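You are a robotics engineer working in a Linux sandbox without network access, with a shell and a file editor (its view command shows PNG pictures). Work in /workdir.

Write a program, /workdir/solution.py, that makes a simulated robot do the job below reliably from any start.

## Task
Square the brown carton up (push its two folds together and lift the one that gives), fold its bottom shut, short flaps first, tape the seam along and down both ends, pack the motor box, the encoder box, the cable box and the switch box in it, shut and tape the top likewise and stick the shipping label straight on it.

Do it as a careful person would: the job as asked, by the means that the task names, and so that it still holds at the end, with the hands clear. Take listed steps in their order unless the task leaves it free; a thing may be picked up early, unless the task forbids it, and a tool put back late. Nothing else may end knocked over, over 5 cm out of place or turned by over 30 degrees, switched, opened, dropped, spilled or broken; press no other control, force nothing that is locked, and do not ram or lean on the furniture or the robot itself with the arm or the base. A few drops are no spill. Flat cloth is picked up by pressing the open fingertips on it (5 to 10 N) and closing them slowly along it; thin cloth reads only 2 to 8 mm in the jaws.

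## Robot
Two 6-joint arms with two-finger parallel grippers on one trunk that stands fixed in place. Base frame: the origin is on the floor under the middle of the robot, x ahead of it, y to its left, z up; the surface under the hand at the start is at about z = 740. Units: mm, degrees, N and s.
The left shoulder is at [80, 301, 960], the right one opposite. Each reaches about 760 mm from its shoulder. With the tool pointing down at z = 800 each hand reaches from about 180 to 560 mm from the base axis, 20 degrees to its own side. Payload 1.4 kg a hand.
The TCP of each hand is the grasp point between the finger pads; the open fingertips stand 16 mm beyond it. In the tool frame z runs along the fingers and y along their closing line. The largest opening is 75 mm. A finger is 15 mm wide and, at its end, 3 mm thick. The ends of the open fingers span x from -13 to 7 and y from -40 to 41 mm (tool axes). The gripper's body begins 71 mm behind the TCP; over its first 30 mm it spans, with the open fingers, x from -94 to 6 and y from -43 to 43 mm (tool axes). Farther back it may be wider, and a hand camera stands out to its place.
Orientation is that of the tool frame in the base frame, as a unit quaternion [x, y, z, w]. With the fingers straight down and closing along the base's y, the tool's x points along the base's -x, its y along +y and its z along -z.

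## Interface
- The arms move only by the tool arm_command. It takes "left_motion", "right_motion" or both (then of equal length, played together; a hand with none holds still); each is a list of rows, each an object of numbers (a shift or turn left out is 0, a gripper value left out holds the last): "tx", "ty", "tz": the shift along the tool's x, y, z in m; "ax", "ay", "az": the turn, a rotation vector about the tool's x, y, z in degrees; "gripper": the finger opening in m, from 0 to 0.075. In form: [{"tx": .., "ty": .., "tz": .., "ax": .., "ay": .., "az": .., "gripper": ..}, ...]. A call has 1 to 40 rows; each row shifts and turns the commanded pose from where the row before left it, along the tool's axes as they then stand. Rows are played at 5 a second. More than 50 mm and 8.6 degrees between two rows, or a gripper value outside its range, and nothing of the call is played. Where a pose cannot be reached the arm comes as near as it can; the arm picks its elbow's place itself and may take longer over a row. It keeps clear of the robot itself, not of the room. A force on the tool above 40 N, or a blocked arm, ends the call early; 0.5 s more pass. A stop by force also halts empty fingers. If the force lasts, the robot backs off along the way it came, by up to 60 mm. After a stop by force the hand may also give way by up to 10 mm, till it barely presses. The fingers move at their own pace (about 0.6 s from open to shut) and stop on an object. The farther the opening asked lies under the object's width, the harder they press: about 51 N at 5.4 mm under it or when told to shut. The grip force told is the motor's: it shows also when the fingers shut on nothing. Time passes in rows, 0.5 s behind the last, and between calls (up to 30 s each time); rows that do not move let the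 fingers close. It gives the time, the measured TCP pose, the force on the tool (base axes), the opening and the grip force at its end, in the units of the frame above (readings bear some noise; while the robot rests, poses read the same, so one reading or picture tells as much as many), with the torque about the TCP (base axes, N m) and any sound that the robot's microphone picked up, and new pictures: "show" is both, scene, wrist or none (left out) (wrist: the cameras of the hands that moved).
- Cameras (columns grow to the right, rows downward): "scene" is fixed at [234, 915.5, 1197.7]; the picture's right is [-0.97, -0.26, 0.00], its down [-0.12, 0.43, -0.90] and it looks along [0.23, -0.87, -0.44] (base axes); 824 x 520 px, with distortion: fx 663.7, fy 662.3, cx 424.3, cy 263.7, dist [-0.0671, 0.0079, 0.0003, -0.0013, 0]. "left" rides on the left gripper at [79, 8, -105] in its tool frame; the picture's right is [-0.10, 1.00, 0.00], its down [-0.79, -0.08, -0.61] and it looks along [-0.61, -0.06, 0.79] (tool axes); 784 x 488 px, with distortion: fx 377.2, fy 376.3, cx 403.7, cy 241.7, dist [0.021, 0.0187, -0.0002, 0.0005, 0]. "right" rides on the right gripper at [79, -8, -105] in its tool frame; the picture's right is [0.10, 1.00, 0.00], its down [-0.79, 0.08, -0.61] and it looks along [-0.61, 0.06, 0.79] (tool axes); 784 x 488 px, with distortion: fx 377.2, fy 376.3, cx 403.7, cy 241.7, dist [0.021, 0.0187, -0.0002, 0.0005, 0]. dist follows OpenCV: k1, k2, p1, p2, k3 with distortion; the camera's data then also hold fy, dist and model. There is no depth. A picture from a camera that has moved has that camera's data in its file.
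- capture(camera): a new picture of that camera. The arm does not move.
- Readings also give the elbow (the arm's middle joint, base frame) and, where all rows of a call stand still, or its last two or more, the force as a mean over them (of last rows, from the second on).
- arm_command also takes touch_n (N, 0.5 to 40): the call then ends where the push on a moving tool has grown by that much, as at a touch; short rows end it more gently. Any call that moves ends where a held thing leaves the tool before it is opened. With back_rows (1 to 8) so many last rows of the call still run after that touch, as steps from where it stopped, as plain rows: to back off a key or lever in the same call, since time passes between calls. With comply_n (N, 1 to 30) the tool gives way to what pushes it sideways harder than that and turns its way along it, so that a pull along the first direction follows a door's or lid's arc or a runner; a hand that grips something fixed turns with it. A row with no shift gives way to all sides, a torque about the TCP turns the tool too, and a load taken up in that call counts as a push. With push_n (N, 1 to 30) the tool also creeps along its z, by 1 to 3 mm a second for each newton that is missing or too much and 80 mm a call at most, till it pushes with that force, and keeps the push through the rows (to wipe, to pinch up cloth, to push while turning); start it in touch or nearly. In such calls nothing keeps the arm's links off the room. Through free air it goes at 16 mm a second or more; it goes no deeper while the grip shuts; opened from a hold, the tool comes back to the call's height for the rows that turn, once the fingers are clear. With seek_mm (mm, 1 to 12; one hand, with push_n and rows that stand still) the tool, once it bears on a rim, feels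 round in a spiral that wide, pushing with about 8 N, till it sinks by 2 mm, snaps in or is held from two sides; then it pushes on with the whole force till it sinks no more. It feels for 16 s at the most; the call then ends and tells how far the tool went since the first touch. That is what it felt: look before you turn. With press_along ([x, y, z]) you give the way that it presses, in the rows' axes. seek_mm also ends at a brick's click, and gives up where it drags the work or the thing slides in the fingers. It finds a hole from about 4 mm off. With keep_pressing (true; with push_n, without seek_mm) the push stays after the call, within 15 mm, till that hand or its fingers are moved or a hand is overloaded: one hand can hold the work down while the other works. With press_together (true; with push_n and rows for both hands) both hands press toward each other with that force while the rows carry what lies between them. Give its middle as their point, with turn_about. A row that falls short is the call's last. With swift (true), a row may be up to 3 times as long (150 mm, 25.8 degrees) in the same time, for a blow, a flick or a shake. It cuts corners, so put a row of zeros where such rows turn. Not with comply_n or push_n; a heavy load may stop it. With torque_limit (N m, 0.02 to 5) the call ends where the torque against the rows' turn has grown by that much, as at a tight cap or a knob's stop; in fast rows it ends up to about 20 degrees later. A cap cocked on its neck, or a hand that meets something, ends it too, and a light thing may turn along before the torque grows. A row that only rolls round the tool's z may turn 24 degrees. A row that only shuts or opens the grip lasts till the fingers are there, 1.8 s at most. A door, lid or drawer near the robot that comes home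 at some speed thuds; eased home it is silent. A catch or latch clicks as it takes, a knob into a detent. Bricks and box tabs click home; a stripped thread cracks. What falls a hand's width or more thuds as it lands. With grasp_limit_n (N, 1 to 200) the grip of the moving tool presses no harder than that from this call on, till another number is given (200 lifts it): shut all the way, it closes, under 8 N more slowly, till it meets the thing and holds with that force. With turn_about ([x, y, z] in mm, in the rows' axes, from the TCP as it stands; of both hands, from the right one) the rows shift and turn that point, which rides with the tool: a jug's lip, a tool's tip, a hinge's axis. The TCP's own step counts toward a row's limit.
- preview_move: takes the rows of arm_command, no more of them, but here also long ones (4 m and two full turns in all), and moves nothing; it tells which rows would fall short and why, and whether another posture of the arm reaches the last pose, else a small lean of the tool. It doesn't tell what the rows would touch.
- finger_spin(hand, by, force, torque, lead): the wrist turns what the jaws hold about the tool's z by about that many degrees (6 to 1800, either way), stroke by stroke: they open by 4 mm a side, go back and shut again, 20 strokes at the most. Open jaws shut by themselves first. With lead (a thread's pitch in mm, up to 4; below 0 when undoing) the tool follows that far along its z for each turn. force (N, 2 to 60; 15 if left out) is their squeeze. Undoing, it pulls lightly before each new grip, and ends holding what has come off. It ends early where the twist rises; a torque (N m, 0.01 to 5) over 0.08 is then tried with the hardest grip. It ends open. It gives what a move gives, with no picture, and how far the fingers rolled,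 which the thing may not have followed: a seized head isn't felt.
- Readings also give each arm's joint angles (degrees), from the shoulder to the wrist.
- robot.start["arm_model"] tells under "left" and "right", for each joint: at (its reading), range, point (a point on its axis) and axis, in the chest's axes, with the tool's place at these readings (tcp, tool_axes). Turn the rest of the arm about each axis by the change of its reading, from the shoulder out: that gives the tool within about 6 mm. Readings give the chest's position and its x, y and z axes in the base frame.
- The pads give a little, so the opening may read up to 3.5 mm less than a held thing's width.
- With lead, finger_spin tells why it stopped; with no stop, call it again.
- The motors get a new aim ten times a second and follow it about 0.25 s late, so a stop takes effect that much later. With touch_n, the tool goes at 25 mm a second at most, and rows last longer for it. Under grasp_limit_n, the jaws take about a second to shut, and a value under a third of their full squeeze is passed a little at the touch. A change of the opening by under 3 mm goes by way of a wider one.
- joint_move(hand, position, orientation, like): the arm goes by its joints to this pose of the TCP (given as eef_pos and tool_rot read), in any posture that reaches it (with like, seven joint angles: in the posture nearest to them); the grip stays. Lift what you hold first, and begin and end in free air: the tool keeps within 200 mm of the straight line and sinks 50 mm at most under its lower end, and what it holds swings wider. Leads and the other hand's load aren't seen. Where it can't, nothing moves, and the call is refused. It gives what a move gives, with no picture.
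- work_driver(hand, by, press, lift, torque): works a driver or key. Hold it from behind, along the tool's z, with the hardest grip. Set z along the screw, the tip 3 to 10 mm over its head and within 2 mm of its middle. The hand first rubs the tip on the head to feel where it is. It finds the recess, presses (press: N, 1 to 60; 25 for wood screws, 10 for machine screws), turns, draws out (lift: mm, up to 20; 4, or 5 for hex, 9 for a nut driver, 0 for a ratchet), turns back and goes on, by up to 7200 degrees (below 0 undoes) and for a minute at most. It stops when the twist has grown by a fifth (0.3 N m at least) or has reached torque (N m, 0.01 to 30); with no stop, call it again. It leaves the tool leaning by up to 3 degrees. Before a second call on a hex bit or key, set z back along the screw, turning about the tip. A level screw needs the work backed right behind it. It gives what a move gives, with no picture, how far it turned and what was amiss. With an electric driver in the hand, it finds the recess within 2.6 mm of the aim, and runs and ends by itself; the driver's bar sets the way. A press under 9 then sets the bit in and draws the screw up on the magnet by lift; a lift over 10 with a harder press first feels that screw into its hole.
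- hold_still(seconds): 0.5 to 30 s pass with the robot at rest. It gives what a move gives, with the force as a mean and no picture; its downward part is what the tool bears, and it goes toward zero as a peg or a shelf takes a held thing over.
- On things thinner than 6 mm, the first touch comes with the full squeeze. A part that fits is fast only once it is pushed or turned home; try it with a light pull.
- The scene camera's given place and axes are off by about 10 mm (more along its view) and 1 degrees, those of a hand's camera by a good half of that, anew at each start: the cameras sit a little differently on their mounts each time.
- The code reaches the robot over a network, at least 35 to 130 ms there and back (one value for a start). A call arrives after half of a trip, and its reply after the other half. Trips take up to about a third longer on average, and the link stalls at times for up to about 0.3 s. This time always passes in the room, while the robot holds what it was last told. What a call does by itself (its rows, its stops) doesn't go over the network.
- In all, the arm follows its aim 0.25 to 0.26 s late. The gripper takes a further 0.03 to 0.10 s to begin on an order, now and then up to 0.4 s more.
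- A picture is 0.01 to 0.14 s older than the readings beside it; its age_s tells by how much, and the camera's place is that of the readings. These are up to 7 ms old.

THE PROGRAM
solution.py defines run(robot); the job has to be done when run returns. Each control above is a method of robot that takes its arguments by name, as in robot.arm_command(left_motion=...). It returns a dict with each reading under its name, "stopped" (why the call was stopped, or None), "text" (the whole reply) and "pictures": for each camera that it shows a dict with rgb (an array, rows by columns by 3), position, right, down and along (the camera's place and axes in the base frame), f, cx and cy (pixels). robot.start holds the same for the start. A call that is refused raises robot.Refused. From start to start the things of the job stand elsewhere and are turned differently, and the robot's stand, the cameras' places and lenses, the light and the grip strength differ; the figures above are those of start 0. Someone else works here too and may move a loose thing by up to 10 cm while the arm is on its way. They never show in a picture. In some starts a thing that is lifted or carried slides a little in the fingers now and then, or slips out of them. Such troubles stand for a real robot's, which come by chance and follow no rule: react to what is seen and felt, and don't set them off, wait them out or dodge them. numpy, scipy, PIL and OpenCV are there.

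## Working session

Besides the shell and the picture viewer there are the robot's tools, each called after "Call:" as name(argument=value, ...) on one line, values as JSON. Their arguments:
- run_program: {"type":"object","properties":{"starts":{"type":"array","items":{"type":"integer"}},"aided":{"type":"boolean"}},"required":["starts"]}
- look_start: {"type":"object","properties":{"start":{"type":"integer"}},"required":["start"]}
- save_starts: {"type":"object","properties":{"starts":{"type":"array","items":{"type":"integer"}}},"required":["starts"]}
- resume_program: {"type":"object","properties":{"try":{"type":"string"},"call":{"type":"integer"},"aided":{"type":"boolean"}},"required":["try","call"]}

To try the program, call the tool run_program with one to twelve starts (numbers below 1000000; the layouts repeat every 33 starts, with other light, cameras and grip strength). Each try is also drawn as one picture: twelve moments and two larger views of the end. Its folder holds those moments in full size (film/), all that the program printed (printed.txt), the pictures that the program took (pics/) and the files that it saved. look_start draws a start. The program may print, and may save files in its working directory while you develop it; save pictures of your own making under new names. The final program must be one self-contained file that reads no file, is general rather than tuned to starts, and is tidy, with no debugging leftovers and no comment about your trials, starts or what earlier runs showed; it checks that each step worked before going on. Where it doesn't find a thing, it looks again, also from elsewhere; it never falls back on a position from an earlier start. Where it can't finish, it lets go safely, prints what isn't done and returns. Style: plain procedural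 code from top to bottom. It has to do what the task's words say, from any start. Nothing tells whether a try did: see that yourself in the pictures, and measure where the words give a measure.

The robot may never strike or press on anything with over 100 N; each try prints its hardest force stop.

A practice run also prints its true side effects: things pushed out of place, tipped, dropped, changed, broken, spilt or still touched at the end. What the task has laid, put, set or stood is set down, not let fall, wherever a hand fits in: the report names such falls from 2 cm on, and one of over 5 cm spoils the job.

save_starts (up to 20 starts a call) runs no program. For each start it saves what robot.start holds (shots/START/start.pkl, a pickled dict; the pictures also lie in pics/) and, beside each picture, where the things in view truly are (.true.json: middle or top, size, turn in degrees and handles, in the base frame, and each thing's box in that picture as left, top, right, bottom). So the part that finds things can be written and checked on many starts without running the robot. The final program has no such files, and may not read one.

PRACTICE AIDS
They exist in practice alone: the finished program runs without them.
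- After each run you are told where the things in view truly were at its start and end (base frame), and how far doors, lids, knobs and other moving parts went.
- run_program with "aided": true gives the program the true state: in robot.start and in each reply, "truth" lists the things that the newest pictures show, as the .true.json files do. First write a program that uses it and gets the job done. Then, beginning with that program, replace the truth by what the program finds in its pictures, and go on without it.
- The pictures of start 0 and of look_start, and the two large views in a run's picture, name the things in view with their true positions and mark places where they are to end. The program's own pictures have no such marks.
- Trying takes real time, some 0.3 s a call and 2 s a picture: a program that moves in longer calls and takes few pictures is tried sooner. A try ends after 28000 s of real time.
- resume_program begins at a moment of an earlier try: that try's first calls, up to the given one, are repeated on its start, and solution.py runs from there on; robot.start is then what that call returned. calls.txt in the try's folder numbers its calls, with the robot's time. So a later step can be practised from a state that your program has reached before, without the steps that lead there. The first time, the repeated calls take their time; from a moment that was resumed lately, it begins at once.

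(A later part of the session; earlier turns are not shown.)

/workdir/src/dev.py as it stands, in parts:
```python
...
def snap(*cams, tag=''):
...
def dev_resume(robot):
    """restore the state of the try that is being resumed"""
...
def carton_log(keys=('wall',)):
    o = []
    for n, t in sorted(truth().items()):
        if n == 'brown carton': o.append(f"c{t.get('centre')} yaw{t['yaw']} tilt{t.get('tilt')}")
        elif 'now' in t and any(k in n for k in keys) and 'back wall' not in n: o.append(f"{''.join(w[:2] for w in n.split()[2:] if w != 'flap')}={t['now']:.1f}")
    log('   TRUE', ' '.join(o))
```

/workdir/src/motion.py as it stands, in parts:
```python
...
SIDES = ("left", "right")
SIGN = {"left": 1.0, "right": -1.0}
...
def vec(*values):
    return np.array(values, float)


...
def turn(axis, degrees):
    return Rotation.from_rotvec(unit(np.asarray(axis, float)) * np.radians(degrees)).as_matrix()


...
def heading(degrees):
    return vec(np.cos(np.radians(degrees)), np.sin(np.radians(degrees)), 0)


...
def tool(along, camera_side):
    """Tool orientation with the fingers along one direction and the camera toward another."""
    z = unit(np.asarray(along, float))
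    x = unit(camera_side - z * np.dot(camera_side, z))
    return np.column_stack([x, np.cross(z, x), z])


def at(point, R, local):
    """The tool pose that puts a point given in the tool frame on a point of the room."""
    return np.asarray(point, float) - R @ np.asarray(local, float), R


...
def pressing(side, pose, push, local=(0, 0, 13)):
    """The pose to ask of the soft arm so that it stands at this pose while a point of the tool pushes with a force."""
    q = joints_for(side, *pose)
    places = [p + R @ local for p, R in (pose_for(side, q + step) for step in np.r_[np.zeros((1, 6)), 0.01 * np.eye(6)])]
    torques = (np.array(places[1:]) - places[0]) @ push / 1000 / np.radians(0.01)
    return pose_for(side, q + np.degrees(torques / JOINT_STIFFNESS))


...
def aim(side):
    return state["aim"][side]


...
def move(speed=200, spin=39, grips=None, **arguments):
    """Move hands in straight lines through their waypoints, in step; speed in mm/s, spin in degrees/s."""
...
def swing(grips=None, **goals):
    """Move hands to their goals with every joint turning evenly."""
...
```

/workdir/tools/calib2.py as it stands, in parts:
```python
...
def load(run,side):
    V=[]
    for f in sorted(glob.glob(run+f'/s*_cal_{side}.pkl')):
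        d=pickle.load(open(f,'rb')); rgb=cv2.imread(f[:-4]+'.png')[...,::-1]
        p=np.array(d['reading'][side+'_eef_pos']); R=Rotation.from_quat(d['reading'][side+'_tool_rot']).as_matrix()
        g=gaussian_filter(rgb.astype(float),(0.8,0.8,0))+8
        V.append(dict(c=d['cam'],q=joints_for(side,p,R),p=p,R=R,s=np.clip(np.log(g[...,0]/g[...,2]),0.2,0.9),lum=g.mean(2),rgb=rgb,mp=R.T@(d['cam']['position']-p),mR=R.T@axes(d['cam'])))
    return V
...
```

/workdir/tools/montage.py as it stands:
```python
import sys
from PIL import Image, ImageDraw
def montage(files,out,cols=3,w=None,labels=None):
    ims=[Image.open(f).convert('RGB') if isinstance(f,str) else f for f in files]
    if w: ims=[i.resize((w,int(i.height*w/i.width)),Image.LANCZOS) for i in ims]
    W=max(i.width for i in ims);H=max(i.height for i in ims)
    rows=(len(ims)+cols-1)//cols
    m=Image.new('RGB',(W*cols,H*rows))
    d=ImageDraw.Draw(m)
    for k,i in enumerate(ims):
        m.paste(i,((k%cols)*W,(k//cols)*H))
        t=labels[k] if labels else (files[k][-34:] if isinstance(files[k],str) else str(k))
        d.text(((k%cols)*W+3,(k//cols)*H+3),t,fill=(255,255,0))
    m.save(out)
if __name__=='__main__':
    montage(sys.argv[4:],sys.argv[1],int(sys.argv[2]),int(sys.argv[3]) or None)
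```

```bash
cd /workdir; ls; cat src/motion.py
```

```text
__pycache__
exp
pics
runs
shots
solution.py
src
start0
tools
import numpy as np
import cv2
from scipy.optimize import least_squares
from scipy.spatial.transform import Rotation

# ---------------------------------------------------------------- geometry

X, Y, Z = np.eye(3)
DOWN = np.diag([-1.0, 1.0, -1.0])
TABLE = 740.0
SIDES = ("left", "right")
SIGN = {"left": 1.0, "right": -1.0}
OTHER = {"left": "right", "right": "left"}


class Failed(Exception):
    """A step of the job did not work and cannot be put right."""


def vec(*values):
    return np.array(values, float)


def unit(v):
    return v / np.linalg.norm(v)


def turn(axis, degrees):
    return Rotation.from_rotvec(unit(np.asarray(axis, float)) * np.radians(degrees)).as_matrix()


def rotvec(R):
    return np.degrees(Rotation.from_matrix(R).as_rotvec())


def from_rotvec(degrees):
    return Rotation.from_rotvec(np.radians(degrees)).as_matrix()


def heading(degrees):
    return vec(np.cos(np.radians(degrees)), np.sin(np.radians(degrees)), 0)


def bearing(v):
    return np.degrees(np.arctan2(v[1], v[0]))


def wrap(degrees, period=360.0):
    return (degrees + period / 2) % period - period / 2


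def tool(along, camera_side):
    """Tool orientation with the fingers along one direction and the camera toward another."""
    z = unit(np.asarray(along, float))
    x = unit(camera_side - z * np.dot(camera_side, z))
    return np.column_stack([x, np.cross(z, x), z])


def at(point, R, local):
    """The tool pose that puts a point given in the tool frame on a point of the room."""
    return np.asarray(point, float) - R @ np.asarray(local, float), R


# ---------------------------------------------------------------- arm model

SHOULDER = {"left": vec(60, 300, 960), "right": vec(60, -300, 960)}
UPPER_ARM, FOREARM, FOREARM_BEND, WRIST_LINK, HAND, TCP_OFFSET = 264.0, 252.2, 13.75, 74.0, 166.3, 44.0
JOINT_LOW = vec(-148, -88, 16, -88, -88, -118)
JOINT_HIGH = vec(148, 118, 175, 88, 88, 118)
JOINT_STIFFNESS = vec(80, 80, 80, 10, 10, 10)  # N m per radian


def joints_for(side, p, R):
    """Azimuth, shoulder, elbow, pitch, yaw and roll for a tool pose; the elbow goes under its limit out of reach."""
    w = p - HAND * R[:, 2] - TCP_OFFSET * R[:, 0] - SHOULDER[side]
    azimuth = bearing(w)
    out, across, z = heading(azimuth), heading(azimuth + 90), R[:, 2]
    slope = (np.arctan2(z @ out, z[2]) + np.pi / 4) % (2 * np.pi) - np.pi / 4
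    x0 = np.cross(across, np.sin(slope) * out + np.cos(slope) * Z)
    roll = np.arctan2(R[:, 0] @ np.cross(z, x0), R[:, 0] @ x0)
    a = w @ out - 20 - WRIST_LINK * np.sin(slope)
    b = w[2] - WRIST_LINK * np.cos(slope)
    c = (a * a + b * b - UPPER_ARM ** 2 - FOREARM ** 2) / (2 * UPPER_ARM * FOREARM)
    bend = np.arccos(np.clip(c, -1, 1))
    shoulder = np.degrees(np.arctan2(a, b) - np.arctan2(FOREARM * np.sin(bend), UPPER_ARM + FOREARM * np.cos(bend)))
    elbow = np.degrees(bend) + FOREARM_BEND
    return vec(azimuth, shoulder, elbow - 100 * max(c - 1, 0), np.degrees(slope) - shoulder - elbow,
               np.degrees(np.arcsin(np.clip(z @ across, -1, 1))), np.degrees(roll))


def pose_for(side, q):
    def link(angle):
        return np.sin(np.radians(angle)) * heading(q[0]) + np.cos(np.radians(angle)) * Z

    slope = q[1] + q[2] + q[3]
    w = (SHOULDER[side] + 20 * heading(q[0]) + UPPER_ARM * link(q[1])
         + FOREARM * link(q[1] + q[2] - FOREARM_BEND) + WRIST_LINK * link(slope))
    R = turn(Z, q[0]) @ turn(Y, slope) @ turn(X, -q[4]) @ turn(Z, q[5])
    return w + HAND * R[:, 2] + TCP_OFFSET * R[:, 0], R


def margin(side, p, R):
    """Degrees that the tightest joint has left at a tool pose; negative out of reach."""
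    q = joints_for(side, p, R) - state["offset"][side]
    return min((q - JOINT_LOW).min(), (JOINT_HIGH - q).min())


def pressing(side, pose, push, local=(0, 0, 13)):
    """The pose to ask of the soft arm so that it stands at this pose while a point of the tool pushes with a force."""
    q = joints_for(side, *pose)
    places = [p + R @ local for p, R in (pose_for(side, q + step) for step in np.r_[np.zeros((1, 6)), 0.01 * np.eye(6)])]
    torques = (np.array(places[1:]) - places[0]) @ push / 1000 / np.radians(0.01)
    return pose_for(side, q + np.degrees(torques / JOINT_STIFFNESS))


# ---------------------------------------------------------------- motion

state = {"robot": None, "reading": None, "aim": {}, "sent": {}, "offset": {side: np.zeros(6) for side in SIDES}}


def read_pose(side):
    r = state["reading"]
    return np.array(r[side + "_eef_pos"], float), Rotation.from_quat(r[side + "_tool_rot"]).as_matrix()


def read_joints(side):
    a, s = state["reading"][side + "_joint angles"], SIGN[side]
    return vec(-s * a[0], a[1], a[3], a[4], s * (a[5] - 90), -s * a[6])


def measured(side):
    """Where the tool truly is: the motors' readings, corrected by the calibrated joint offsets."""
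    return pose_for(side, read_joints(side) + state["offset"][side])


def resync(side):
    state["aim"][side], state["sent"][side] = measured(side), read_pose(side)


def opening(side):
    return state["reading"][side + "_gripper_width"]


def force(side):
    r = state["reading"]
    return np.array(r.get(side + "_mean force", r[side + "_wrist_force"]), float)


def aim(side):
    return state["aim"][side]


def begin(robot):
    state["robot"], state["reading"] = robot, robot.start
    for side in SIDES:
        state["offset"][side] = np.zeros(6)
        resync(side)


def between(a, b, t):
    return a[0] + t * (b[0] - a[0]), a[1] @ from_rotvec(t * rotvec(a[1].T @ b[1]))


def play(paths, grips=None, **options):
    """Play one pose per row for each hand in paths; returns why the robot stopped, or None."""
    count = len(next(iter(paths.values())))
    for first in range(0, count, 40):
        motions = {}
        for side, path in paths.items():
            rows, (p, R) = [], state["sent"][side]
            for pose in path[first:first + 40]:
                p2, R2 = pose_for(side, joints_for(side, *pose) - state["offset"][side])
                step = np.r_[R.T @ (p2 - p) / 1000, rotvec(R.T @ R2)]
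                rows.append(dict(zip(("tx", "ty", "tz", "ax", "ay", "az"), map(float, step))))
                p, R = p2, R2
            if grips and side in grips:
                rows[0]["gripper"] = float(np.clip(grips[side], 0, 75)) / 1000
            motions[side + "_motion"] = rows
            state["aim"][side], state["sent"][side] = pose, (p, R)
        state["reading"] = state["robot"].arm_command(**motions, **options)
        why = state["reading"]["stopped"] or ("out of reach" if "out of reach" in state["reading"]["text"] else None)
        if why:
            for side in paths:
                resync(side)
            return why
    return None


def move(speed=200, spin=39, grips=None, **arguments):
    """Move hands in straight lines through their waypoints, in step; speed in mm/s, spin in degrees/s."""
    ways = {side: arguments.pop(side) for side in SIDES if side in arguments}
    ways = {side: [aim(side)] + (way if isinstance(way, list) else [way]) for side, way in ways.items()}
    paths = {side: [] for side in ways}
    for k in range(1, max(map(len, ways.values()))):
        legs = {side: (way[min(k - 1, len(way) - 1)], way[min(k, len(way) - 1)]) for side, way in ways.items()}
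        seconds = max(max(np.linalg.norm(b[0] - a[0]) / speed, np.linalg.norm(rotvec(a[1].T @ b[1])) / spin)
                      for a, b in legs.values())
        count = max(1, int(np.ceil(seconds * 5)))
        for side, (a, b) in legs.items():
            paths[side] += [between(a, b, (i + 1) / count) for i in range(count)]
    return play(paths, grips, **arguments)


def swing(grips=None, **goals):
    """Move hands to their goals with every joint turning evenly."""
    ends = {side: (joints_for(side, *aim(side)), joints_for(side, *goal)) for side, goal in goals.items()}
    ways = {side: [pose_for(side, a + (b - a) * t) for t in np.linspace(0, 1, 61)[1:-1]] + [goals[side]]
            for side, (a, b) in ends.items()}
    paths, last = {side: [] for side in ways}, {side: aim(side) for side in ways}
    for k in range(60):
        far = k == 59 or any(np.linalg.norm(way[k + 1][0] - last[side][0]) > 45
                             or np.linalg.norm(rotvec(last[side][1].T @ way[k + 1][1])) > 7.8 for side, way in ways.items())
        if far:
            for side, way in ways.items():
                paths[side].append(way[k])
                last[side] = way[k]
    return move(speed=232, spin=40.5, grips=grips, **paths)


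def grip(rows=1, **widths):
    options = {key: widths.pop(key) for key in list(widths) if key not in SIDES}
    return play({side: [aim(side)] * rows for side in widths}, widths, **options)


def picture(camera):
    return state["robot"].capture(camera=camera)["pictures"][camera]
```

```bash
cd /workdir; cat src/dev.py; cat tools/build.sh tools/last.sh; cat exp/e10.py; cat exp/e11.py; ls runs exp tools
```

```text
# ---------------------------------------------------------------- DEV ONLY
import json, pickle, time
np.set_printoptions(precision=1, suppress=True, linewidth=200)
_log = open('log.txt', 'a', buffering=1)
_n = [0]
def log(*a):
    print(*a, file=_log)
class Spy:
    def __init__(s, r):
        s.r = r; s.start = r.start; s.Refused = r.Refused; s.n = 0; s.truth = r.start.get('truth'); s.t0=time.time()
    def __getattr__(s, name):
        def f(**k):
            r = getattr(s.r, name)(**k); s.n += 1
            if 'truth' in r: s.truth = r['truth']
            if 'time' in r:
                keep = {a: b for a, b in state.items() if a not in ('robot', 'reading')}
                why = r.get('stopped') or 'out of reach' in r['text']
                with open('states.pkl', 'ab') as fh:
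                    pickle.dump((s.n, r['time'], r['left_eef_pos'], r['right_eef_pos'], keep, [x for x in SIDES if why and x + '_motion' in k]), fh)
                o = {a: b for a, b in k.items() if 'motion' not in a}
                t = f"#{s.n} t={r['time']} rt={time.time()-s.t0:.0f} {o if o else ''}"
                for side in SIDES:
                    if side + '_motion' in k or name != 'arm_command':
                        state['reading'] = r; p = measured(side)[0]; e = p - state['aim'][side][0]
                        t += f" {side[0].upper()}{p} e{e} F{np.array(r[side+'_wrist_force'])} w{r[side+'_gripper_width']}"
                extra = [l for l in r['text'].split('\n') if not l.startswith(('left_', 'right_', 'time', 'chest', 'left joints', 'right joints'))]
                log(t, ' ; '.join(extra).replace('the force on the tool changed by as much as was asked; the commanded pose now lies on the row\'s line, as far along as the tool got','touch'))
            return r
        return f
def snap(*cams, tag=''):
    out = []
    for c in cams:
        pic = picture(c); _n[0] += 1
        name = f's{_n[0]:02d}_{tag}_{c}'
        cv2.imwrite(name + '.png', pic['rgb'][..., ::-1])
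        d = {k: v for k, v in pic.items() if k != 'rgb'}
        pickle.dump({'cam': d, 'truth': state['robot'].truth, 'reading': {k: v for k, v in state['reading'].items() if k not in ('pictures', 'text', 'truth')}}, open(name + '.pkl', 'wb'))
        log('snap', name, 'call', state['robot'].n); out.append(pic)
    return out
def truth(name=None):
    T = {t['name']: t for t in state['robot'].truth}
    return T if name is None else T.get(name)
def logtruth(key='carton'):
    o = []
    for n, t in sorted(truth().items()):
        if key in n and 'inside' not in n:
            n = n.replace('brown carton ', '')
            o.append(f"{''.join(w[:2] for w in n.split() if w != 'flap')}={t['now']:.1f}" if 'now' in t else f"{n}@{t.get('centre', t.get('top'))} yaw{t['yaw']} tilt{t.get('tilt')}")
    log('   TRUE', ' '.join(o))
def side_tilt(deg): return turn(X, deg) @ DOWN
def tip(p, R): return (np.asarray(p,float) - 16*R[:,2], R)

OFF = {4: {'left': vec(0.2,0.1,0.3,-1.2,-0.6,2.5), 'right': vec(-1.0,0.6,0.2,-2.2,2.9,-2.1)}, 8: {'left': vec(0.9,-0.5,0.9,0.6,0.2,-0.2), 'right': vec(-0.5,-1.4,1.5,0.2,-0.6,-2.2)}}
def dev_begin(robot, start=4):
    begin(Spy(robot))
    for side in SIDES:
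        state['offset'][side] = OFF[start][side]; resync(side)
def dev_resume(robot):
    """restore the state of the try that is being resumed"""
    import glob
    begin(Spy(robot)); r = robot.start
    for f in sorted(glob.glob('/workdir/runs/*/states.pkl'), reverse=True):
        with open(f, 'rb') as fh:
            while True:
                try: n, t, lp, rp, keep, lost = pickle.load(fh)
                except EOFError: break
                if abs(t - r['time']) < 0.25 and np.abs(np.r_[lp, rp] - np.r_[r['left_eef_pos'], r['right_eef_pos']]).max() < 1.0:
                    state.update(keep)
                    calls = [l.split() for l in open(f.replace('states.pkl', 'calls.txt'))]
                    state['robot'].n = n = min((abs(float(c[1]) - t), int(c[0])) for c in calls if c[3] != 'capture')[1]
                    for side in lost: resync(side)
                    log('resumed', f, n); return True
    log('NO STATE FOUND', r['time'], r['left_eef_pos'], r['right_eef_pos'])
    for side in SIDES:
        state['offset'][side] = OFF[4][side]; resync(side)
def look_pose(side, target, dist, az, el, roll=0):
    d = np.cos(np.radians(el))*heading(az) - np.sin(np.radians(el))*Z
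    R = tool(d, -Z*np.cos(np.radians(el)) - heading(az)*np.sin(np.radians(el)))
    R = turn(d, roll) @ R @ turn(Y, 22)
    cam = target - dist*d
    return cam - R @ vec(79, 8*SIGN[side], -105), R
def tilted(az, tilt, roll=0):
    """tool leaning from straight down toward azimuth az"""
    return turn(Z, az) @ turn(Y, -tilt) @ DOWN @ turn(Z, roll)

_play = play
def play(paths, grips=None, **options):
    for side, path in paths.items():
        m = [margin(side, *pose) for pose in path]
        if min(m) < 3:
            k = int(np.argmin(m)); log('   LOW MARGIN', side, round(min(m), 1), path[k][0], joints_for(side, *path[k]))
    return _play(paths, grips, **options)
def carton_log(keys=('wall',)):
    o = []
    for n, t in sorted(truth().items()):
        if n == 'brown carton': o.append(f"c{t.get('centre')} yaw{t['yaw']} tilt{t.get('tilt')}")
        elif 'now' in t and any(k in n for k in keys) and 'back wall' not in n: o.append(f"{''.join(w[:2] for w in n.split()[2:] if w != 'flap')}={t['now']:.1f}")
    log('   TRUE', ' '.join(o))
#!/bin/bash
# usage: build.sh exp.py  -> solution.py = motion + dev + exp
cd /workdir; cat src/motion.py src/dev.py "$@" > solution.py; python3 -m py_compile solution.py
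#!/bin/bash
# show log of last run and montage of its snaps: last.sh cols width [glob]
cd /workdir; R=${RUN:-$(ls -d runs/* | tail -1)}; echo $R; cut -c1-${CUT:-260} $R/log.txt | grep -v '^snap' | tail -${TAIL:-60}; cat $R/printed.txt | tail -8; python3 tools/montage.py /tmp/a.png ${1:-3} ${2:-600} $R/${3:-s*}.png
def hold(side,c,u,al,be,gap=0,N=0):
    n=u*SIGN[side]; fwd=np.cross(Z,u)
    z=n*np.cos(np.radians(al))+np.sin(np.radians(al))*(np.cos(np.radians(be))*fwd-np.sin(np.radians(be))*Z)
    P=at(c-(124+gap)*n,tool(z,n),(7,0,14))
    return pressing(side,P,N*n+vec(0,0,0.5*(N>0)),(7,0,14))
def run(robot):
    dev_resume(robot)
    c=vec(423,47,829); u=heading(-88); al=28; b0=28
    def H(c,u,be,gap=0,N=0): return {s:hold(s,c,u,al,be,gap,N) for s in SIDES}
    def seq(L): return {s:[h[s] for h in L] for s in SIDES}
    p,R=aim('left'); move(left=(p+vec(0,0,60),R))
    swing(**H(c+vec(0,0,70),u,b0,45),grips={'left':75,'right':75})
    move(**H(c,u,b0,30))
    move(**H(c,u,b0,0,6),speed=50)
    snap('scene','left','right',tag='hold'); carton_log()
    c1=vec(410,0,876); u1=heading(-90)
    def way(t):
        a=np.radians(90*t); z=740+89*np.cos(a)+136*np.sin(a)+12*np.sin(np.pi*t)**.5
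        p=c+(c1-c)*t; p[2]=z
        return H(p,unit(u+(u1-u)*t),b0+90*t,0,6)
    move(**seq([way(t) for t in np.linspace(0,.5,7)[1:]]),spin=30)
    snap('scene',tag='mid'); carton_log()
    move(**seq([way(t) for t in np.linspace(.5,0.999,7)[1:]]),spin=30)
    snap('scene',tag='end'); carton_log()
    move(**H(c1,u1,b0+90,30),speed=50)
    snap('scene','left','right',tag='rel'); logtruth()
def run(robot):
    dev_resume(robot)
    c=vec(394,1,923.5); u=heading(-92); T=(-3,0,13)
    def P(side,a,r=58,gap=8,tau=30,f=0):
        n=u*SIGN[side]; t=np.radians(a); k=np.radians(tau)
        R=tool(n*np.sin(k)-Z*np.cos(k),-n); out=(-np.cos(t)*n+np.sin(t)*Z)
        return pressing(side,at(c-120*n+r*(np.sin(t)*n+np.cos(t)*Z)+gap*out,R,T),-f*out)
    def H(*a,**k): return {s:P(s,*a,**k) for s in SIDES}
    def seq(L): return {s:[h[s] for h in L] for s in SIDES}
    move(**H(130,tau=18,f=4),speed=60)
    snap('scene',tag=f'a'); carton_log(('wall','flap'))
    for a in (140,150):
        move(**H(a,tau=18,f=4.5),speed=60)
        snap('scene',tag=f'a{a}'); carton_log(('wall','flap'))
    move(**seq([H(b,tau=25) for b in range(140,69,-10)]+[H(50,r=70,gap=30)]),speed=80)
    snap('scene',tag='rel'); carton_log(('wall','flap'))
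exp:
e1.py
e10.py
e11.py
e2.py
e3.py
e4.py
e5.py
e6.py
e7.py
e8.py
e9.py

runs:
003_start0
004_start0
005_start4
005_start8
006_start4
007_start4
008_start4
009_start4
010_start4
011_start4
012_start4
013_start4
014_start4
015_start4
016_start4
017_start4
018_start4
019_start4
020_start4
021_start4
022_start4
023_start4

tools:
build.sh
calib.py
calib2.py
camfit.py
iks2.py
iksearch.py
kin.py
last.sh
montage.py
ortho.py
stiff.py
tops.py
turnsearch.py
```

```bash
cd /workdir; cat exp/e7.py exp/e8.py; tail -30 runs/023_start4/log.txt | cut -c1-260; tail -8 runs/023_start4/calls.txt; ls runs/023_start4
```

```text
def run(robot):
    dev_begin(robot)
    RL, RR = side_tilt(-28), side_tilt(5)
    x = 420; T=(0,0,13)
    swing(left=at((x,236,830),RL,T), right=at((x,-200,830),RR,T), grips={'left':0,'right':0})
    move(left=at((x,236,750),RL,T), right=at((x,-200,750),RR,T))
    move(left=at((x,236,736),RL,T), right=at((x,-200,736),RR,T), speed=30)
    for f,z in ((3,738),(6,738),(6,756),(9,756),(12,756),(15,756),(18,756),(21,756),(24,756),(27,756),(30,756)):
        move(left=pressing('left',at((x,228,739),RL,T),vec(0,-f,-1)), right=pressing('right',at((x,-191,z),RR,T),vec(0,f,0.5)), speed=40)
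        log(f, [rotvec(measured(s)[1]@DOWN.T) for s in SIDES])
        if f>6:
            snap('scene',tag=f's{f}'); carton_log()
            if (truth('brown carton left wall') or truth('brown carton right wall') or {'now':2})['now']>10: break
    snap('left','right')
def run(robot):
    dev_resume(robot)
    RL, RR = side_tilt(-28), side_tilt(5)
    x = 420; T=(0,0,13)
    def both(th):
        t=np.radians(th); yc=104-100*np.clip((th-25)/65,0,1)
        f=max(2.5,min(18,18*(8/th)**1.3))
        fold=vec(x,yc-120-170*np.cos(t),744+170*np.sin(t)); left=vec(x,yc+120,744)
        d=unit(left-fold)
        k=np.clip((th-20)/40,0,1)
        return (pressing('left',at(left+vec(0,3+2*k,-5+7*k),side_tilt(-28),T),-f*d), pressing('right',at(fold+vec(0,-6,-9-6*k),side_tilt(5+10*k),T),f*d))
    last=7
    for ths in ((9,11,13,16,20,25),range(30,61,5),range(65,96,5)):
        w=[both(a) for a in ths]
        move(left=[a for a,b in w],right=[b for a,b in w],speed=80)
        snap('scene',tag=f'a{ths[-1]}'); carton_log()
    p,R=aim('left')
    move(left=[(p+vec(0,25,10),R),(p+vec(0,45,210),R),at((x,4-120+80,945),R,T)],speed=150)
    snap('scene',tag='top'); carton_log()
resumed /workdir/runs/022_start4/states.pkl 50
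#51 t=59.6 rt=2  L[397.5  83.1 902.9] e[  7.2 -13.1   9.5] F[-4.2 -0.3  1.3] w0.0 R[391.5 -80.4 903.8] e[ 8.1 14.1 10.6] F[-1.5  0.6  2.6] w0.0 
snap s01_a_scene call 52
   TRUE c[309.0, 3.0, 876.0] yaw-92.0 tilt90 babo=0.1 bato=2.0 frbo=0.0 frto=-0.3 lebo=132.7 leto=0.0 lewa=90.6 ribo=129.1 rito=-0.0 riwa=90.6
#53 t=60.7 rt=5  L[397.2  90.1 894.4] e[  7.6 -17.    9. ] F[ 0.4 -3.9  2.3] w0.0 R[389.3 -87.1 895.3] e[ 7.5 18.3 10.3] F[-3.4  1.   1.8] w0.0 
snap s02_a140_scene call 54
   TRUE c[309.0, 3.0, 876.0] yaw-92.0 tilt90 babo=0.1 bato=2.0 frbo=0.0 frto=-0.3 lebo=144.7 leto=0.0 lewa=90.6 ribo=141.2 rito=-0.0 riwa=90.6
#55 t=61.5 rt=8  L[395.3  98.2 885.8] e[  5.1 -18.    5.9] F[ 1.1 -3.5  0.8] w0.0 R[388.1 -96.3 884.9] e[ 6.5 18.2  5.4] F[1.4 3.7 2.3] w0.0 
snap s03_a150_scene call 56
   TRUE c[309.0, 3.0, 876.0] yaw-92.0 tilt90 babo=0.1 bato=2.0 frbo=0.0 frto=-0.3 lebo=156.6 leto=0.0 lewa=90.6 ribo=155.5 rito=-0.0 riwa=90.6
#57 t=64.8 rt=16  L[400.1  95.5 997.6] e[ 2.8 -0.2 -3.7] F[ 0.6 -1.   0.4] w0.0 R[389.9 -94.1 999. ] e[-0.8 -0.4 -2.3] F[ 2.9  0.8 -0.2] w0.0 
snap s04_rel_scene call 58
   TRUE c[309.0, 3.0, 876.0] yaw-92.0 tilt90 babo=0.1 bato=1.7 frbo=0.0 frto=-0.2 lebo=82.6 leto=0.0 lewa=90.4 ribo=81.3 rito=-0.0 riwa=90.4
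51 59.6 s arm_command
52 59.6 s capture
53 60.7 s arm_command
54 60.7 s capture
55 61.5 s arm_command
56 61.6 s capture
57 64.8 s arm_command
58 64.8 s capture
calls.txt
film
film.png
log.txt
pics
printed.txt
s01_a_scene.pkl
s01_a_scene.png
s02_a140_scene.pkl
s02_a140_scene.png
s03_a150_scene.pkl
s03_a150_scene.png
s04_rel_scene.pkl
s04_rel_scene.png
solution.py
states.pkl
```

View /workdir/start0/pics/000_scene.png

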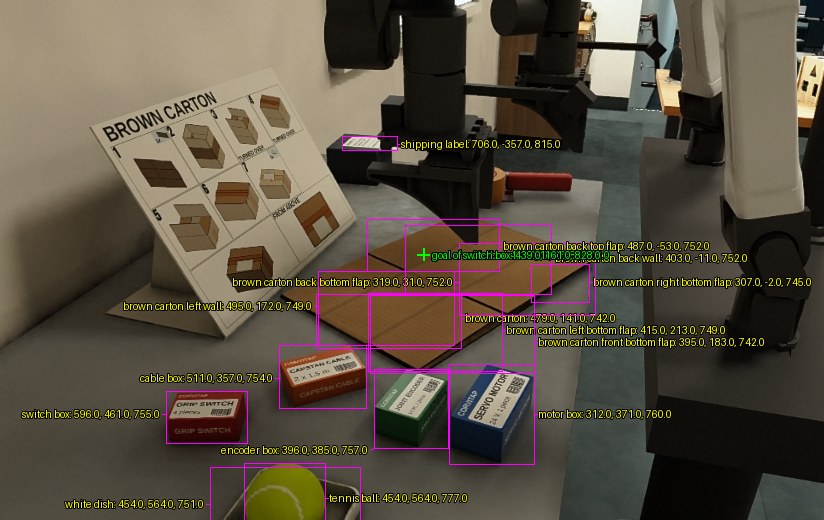

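View /workdir/runs/023_start4/s04_rel_scene.png

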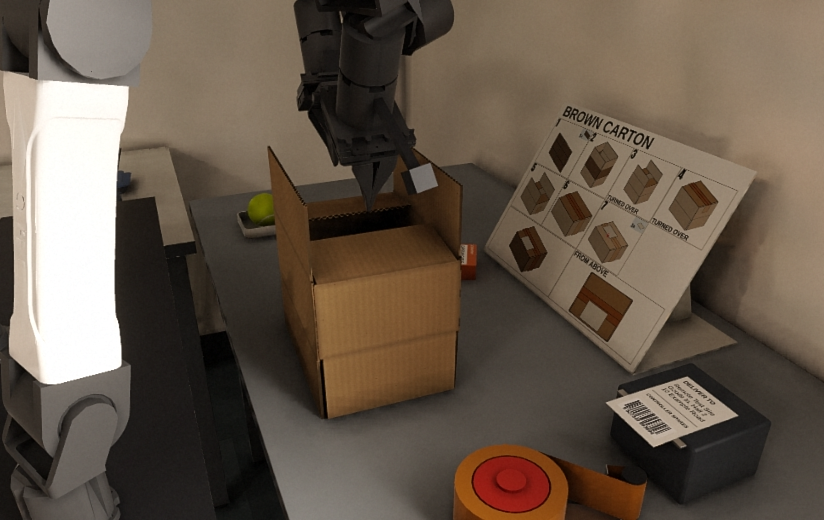

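```bash
cd /workdir; python3 -c "
import pickle
d=pickle.load(open('runs/023_start4/s04_rel_scene.pkl','rb'))
for t in d['truth']: print({k:v for k,v in t.items() if k!='box'})
"
```

```text
{'name': 'brown carton', 'centre': [309.0, 3.0, 876.0], 'size': [240.0, 101.0, 4.0], 'yaw': -92.0, 'tilt': 90, 'foot_top_z': [826.0, 927.0]}
{'name': 'brown carton inside', 'top': [396.0, 0.0, 921.0], 'size': [228.0, 158.0], 'yaw': -92.0}
{'name': 'cable box', 'centre': [634.0, 184.0, 754.0], 'size': [85.0, 52.0, 28.0], 'yaw': -118.0, 'tilt': 0, 'foot_top_z': [740.0, 768.0]}
{'name': 'shipping label', 'centre': [625.0, -335.0, 815.0], 'size': [76.0, 114.0, 0.0], 'yaw': -90.0, 'tilt': 0, 'foot_top_z': [814.0, 816.0]}
{'name': 'brown carton left bottom flap', 'centre': [399.0, 79.0, 929.0], 'handles': [[425.0, 44.0, 933.0]], 'moves': 'turns', 'axis': [1.0, -0.03, 0.0], 'pivot': [401.0, 122.0, 923.0], 'now': 82.6, 'shut_open': [90.0, 0.0]}
{'name': 'brown carton right bottom flap', 'centre': [392.0, -79.0, 930.0], 'handles': [[366.0, -43.0, 935.0]], 'moves': 'turns', 'axis': [-1.0, 0.03, 0.0], 'pivot': [391.0, -121.0, 923.0], 'now': 81.3, 'shut_open': [90.0, 0.0]}
{'name': 'brown carton front bottom flap', 'centre': [309.0, 3.0, 970.0], 'handles': [[310.0, 42.0, 1005.0]], 'moves': 'turns', 'axis': [0.04, 1.0, 0.0], 'pivot': [309.0, 3.0, 927.0], 'now': 0.0, 'shut_open': [90.0, 0.0]}
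{'name': 'brown carton left wall', 'centre': [401.0, 122.0, 876.0], 'moves': 'turns', 'axis': [0.0, 0.0, 1.0], 'pivot': [486.0, 118.0, 876.0], 'now': 90.4, 'shut_open': [90.0, 0.0]}
{'name': 'brown carton right wall', 'centre': [391.0, -121.0, 876.0], 'moves': 'turns', 'axis': [0.0, 0.0, 1.0], 'pivot': [306.0, -117.0, 876.0], 'now': 90.4, 'shut_open': [90.0, 0.0]}
{'name': 'brown carton back bottom flap', 'centre': [482.0, -2.0, 970.0], 'handles': [[481.0, -41.0, 1005.0]], 'moves': 'turns', 'axis': [-0.04, -1.0, 0.0], 'pivot': [482.0, -2.0, 927.0], 'now': 0.1, 'shut_open': [90.0, 0.0]}
{'name': 'brown carton back wall', 'centre': [482.0, -2.0, 876.0], 'moves': 'turns', 'axis': [0.0, 0.0, 1.0], 'pivot': [476.0, -122.0, 876.0], 'now': 89.6, 'shut_open': [90.0, 0.0]}
{'name': 'brown carton left top flap', 'centre': [401.0, 122.0, 787.0], 'handles': [[401.0, 122.0, 752.0]], 'moves': 'turns', 'axis': [-1.0, 0.03, 0.0], 'pivot': [401.0, 122.0, 830.0], 'now': 0.0, 'shut_open': [90.0, 0.0]}
{'name': 'brown carton right top flap', 'centre': [391.0, -121.0, 787.0], 'handles': [[391.0, -121.0, 752.0]], 'moves': 'turns', 'axis': [1.0, -0.03, 0.0], 'pivot': [391.0, -121.0, 830.0], 'now': -0.0, 'shut_open': [90.0, 0.0]}
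{'name': 'brown carton front top flap', 'centre': [309.0, 3.0, 783.0], 'handles': [[309.0, 3.0, 748.0]], 'moves': 'turns', 'axis': [-0.04, -1.0, 0.0], 'pivot': [309.0, 3.0, 826.0], 'now': -0.2, 'shut_open': [90.0, 0.0]}
{'name': 'brown carton back top flap', 'centre': [481.0, -2.0, 783.0], 'handles': [[480.0, -2.0, 748.0]], 'moves': 'turns', 'axis': [0.04, 1.0, 0.0], 'pivot': [482.0, -2.0, 826.0], 'now': 1.7, 'shut_open': [90.0, 0.0]}
{'name': 'red tape gun', 'centre': [394.0, -356.0, 769.0], 'size': [307.0, 125.0, 58.0], 'yaw': 10.0, 'tilt': 0, 'foot_top_z': [740.0, 798.0], 'handles': [[305.0, -389.0, 769.0]]}
```

```bash
cd /workdir; cat > exp/e12.py <<'E'
def run(robot):
    dev_resume(robot)
    c=vec(395.5,0,927.5); u=heading(-92); fwd=np.cross(Z,u)
    def RL(k=25): k=np.radians(k); return tool(u*np.sin(k)-Z*np.cos(k),-u)
    def RR(k=25): k=np.radians(k); return tool(-u*np.sin(k)-Z*np.cos(k),-fwd)
    def P(side,a,r=65,gap=6,f=0,w=0):
        n=fwd*SIGN[side]; t=np.radians(a); out=(-np.cos(t)*n+np.sin(t)*Z)
        R,T,y=(RL(),(0,0,13),-45) if side=='left' else (RR(),(3,0,13),35)
        p=c+y*u-86.5*n+r*(np.sin(t)*n+np.cos(t)*Z)+gap*out+n*w/2
        return pressing(side,at(p,R,T),-f*out)
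    def H(*a,**k): return {s:P(s,*a,**k) for s in SIDES}
    def seq(L): return {s:[h[s] for h in L] for s in SIDES}
    p,R=aim('left');p2,R2=aim('right')
    move(left=(p+vec(0,30,45),turn(X,-10)@R),right=(p2+vec(0,-30,45),turn(X,10)@R2))
    swing(**H(0,r=110,gap=25))
    move(**H(0,gap=20))
    snap('scene',tag='pre'); carton_log(('wall','bottom flap'))
    F=lambda a: 7*min(1,a/50)
    move(**seq([H(a,f=F(a)) for a in (0,10,20,30,40)]),speed=60)
    snap('scene',tag='a40'); carton_log(('wall','bottom flap'))
    move(**seq([H(a,f=F(a)) for a in (50,60,70)]),speed=60)
    snap('scene',tag='a70'); carton_log(('wall','bottom flap'))
    move(right=[P('right',80,f=7,gap=3),P('right',90,f=10,gap=2)],speed=60)
    move(left=P('left',70,f=7,w=44),grips={'left':44},speed=50)
    snap('scene',tag='open'); carton_log(('wall','bottom flap'))
    move(left=[P('left',80,f=8,w=44,gap=4),P('left',90,f=18,w=44,gap=3)],speed=50)
    snap('scene',tag='shut'); carton_log(('wall','bottom flap'))
    p,R=aim('right'); move(right=[(p+vec(0,-10,50),R),(p+vec(0,-200,80),R)])
    snap('scene','left',tag='held'); carton_log(('wall','bottom flap'))
E
tools/build.sh exp/e12.py
```

```text
(no output)
```

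Call:
resume_program(try="023_start4", call=57, aided=true)

```text
start 4: the program ran to its end; ended at 83 s after 16 calls; force stops 0; side effects: none; picture: runs/024_start4/film.png
truly, at the start (base frame, mm): brown carton middle [430.0, 105.0, 742.0], turned -90.0 degrees; motor box middle [492.0, 329.0, 760.0], turned -51.0 degrees; brown carton inside top [385.0, 105.0, 828.0], turned -90.0 degrees; encoder box middle [512.0, 459.0, 757.0], turned -89.0 degrees; cable box middle [634.0, 184.0, 754.0], turned -118.0 degrees; switch box middle [625.0, 440.0, 755.0], turned 146.0 degrees; shipping label middle [625.0, -335.0, 815.0], turned -90.0 degrees; tennis ball middle [360.0, 500.0, 777.0], turned -90.0 degrees; brown carton back bottom flap middle [336.0, -65.0, 752.0], turned to 0.0 degrees (shut 90.0, open 0.0); brown carton right bottom flap middle [340.0, -100.0, 745.0], turned to -0.0 degrees (shut 90.0, open 0.0); white dish middle [360.0, 500.0, 751.0], turned -90.0 degrees; brown carton back wall middle [430.0, -65.0, 752.0], turned to 178.0 degrees (shut 90.0, open 0.0); brown carton front bottom flap middle [336.0, 105.0, 742.0], turned to 0.0 degrees (shut 90.0, open 0.0); brown carton right wall middle [430.0, -100.0, 745.0], turned to 2.0 degrees (shut 90.0, open 0.0); blue shorts middle [26.0, 643.0, 766.0], its own corners (two of the hem, then the upper outer ends) [[76.0, 628.0, 741.0], [-6.0, 598.0, 741.0], [-17.0, 655.0, 761.0], [-9.0, 674.0, 741.0]], the middle of its top edge [-56.0, 623.0, 759.0], 28% lying open; brown carton left bottom flap middle [340.0, 140.0, 749.0], turned to 0.0 degrees (shut 90.0, open 0.0)
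truly, at the end (base frame, mm): brown carton middle [433.0, -1.0, 876.0], turned -119.0 degrees; motor box middle [492.0, 329.0, 760.0], turned -51.0 degrees; brown carton inside top [509.0, -43.0, 921.0], turned -119.0 degrees; encoder box middle [512.0, 459.0, 757.0], turned -89.0 degrees; shipping label middle [625.0, -335.0, 815.0], turned -90.0 degrees; brown carton front bottom flap middle [433.0, -1.0, 970.0], turned to -0.2 degrees (shut 90.0, open 0.0); brown carton front top flap middle [432.0, 0.0, 783.0], turned to -1.1 degrees (shut 90.0, open 0.0); brown carton right wall middle [451.0, -148.0, 876.0], turned to 91.3 degrees (shut 90.0, open 0.0); brown carton right bottom flap middle [470.0, -110.0, 930.0], turned to 81.3 degrees (shut 90.0, open 0.0); brown carton left bottom flap middle [549.0, 28.0, 929.0], turned to 82.2 degrees (shut 90.0, open 0.0); brown carton left wall middle [569.0, 65.0, 876.0], turned to 91.3 degrees (shut 90.0, open 0.0); brown carton right top flap middle [450.0, -148.0, 787.0], turned to -0.0 degrees (shut 90.0, open 0.0); red tape gun middle [394.0, -356.0, 769.0], turned 10.0 degrees; brown carton back bottom flap middle [586.0, -81.0, 970.0], turned to 0.1 degrees (shut 90.0, open 0.0); brown carton back wall middle [587.0, -82.0, 876.0], turned to 88.7 degrees (shut 90.0, open 0.0); brown carton back top flap middle [586.0, -81.0, 783.0], turned to 1.4 degrees (shut 90.0, open 0.0)
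truly, parts that move: brown carton back bottom flap turns from 90 (shut) to 0 (open) degrees: 0 at the start, 0 to 0.1 on the way, 0.1 at the end; brown carton right bottom flap turns from 90 (shut) to 0 (open) degrees: -0 at the start, -0 to 155.5 on the way, 81.3 at the end; brown carton back wall turns from 90 (shut) to 0 (open) degrees: 178 at the start, 87.9 to 178 on the way, 88.7 at the end; brown carton front bottom flap turns from 90 (shut) to 0 (open) degrees: 0 at the start, -0.2 to 11 on the way, -0.2 at the end; brown carton right wall turns from 90 (shut) to 0 (open) degrees: 2 at the start, 2 to 92.1 on the way, 91.3 at the end; brown carton left bottom flap turns from 90 (shut) to 0 (open) degrees: 0 at the start, 0 to 156.6 on the way, 82.2 at the end; brown carton left wall turns from 90 (shut) to 0 (open) degrees: 90.6 at the start, 87.9 to 92.1 on the way, 91.3 at the end; brown carton left top flap turns from 90 (shut) to 0 (open) degrees: 0 at the start, 0 to 0 on the way, 0 at the end
```

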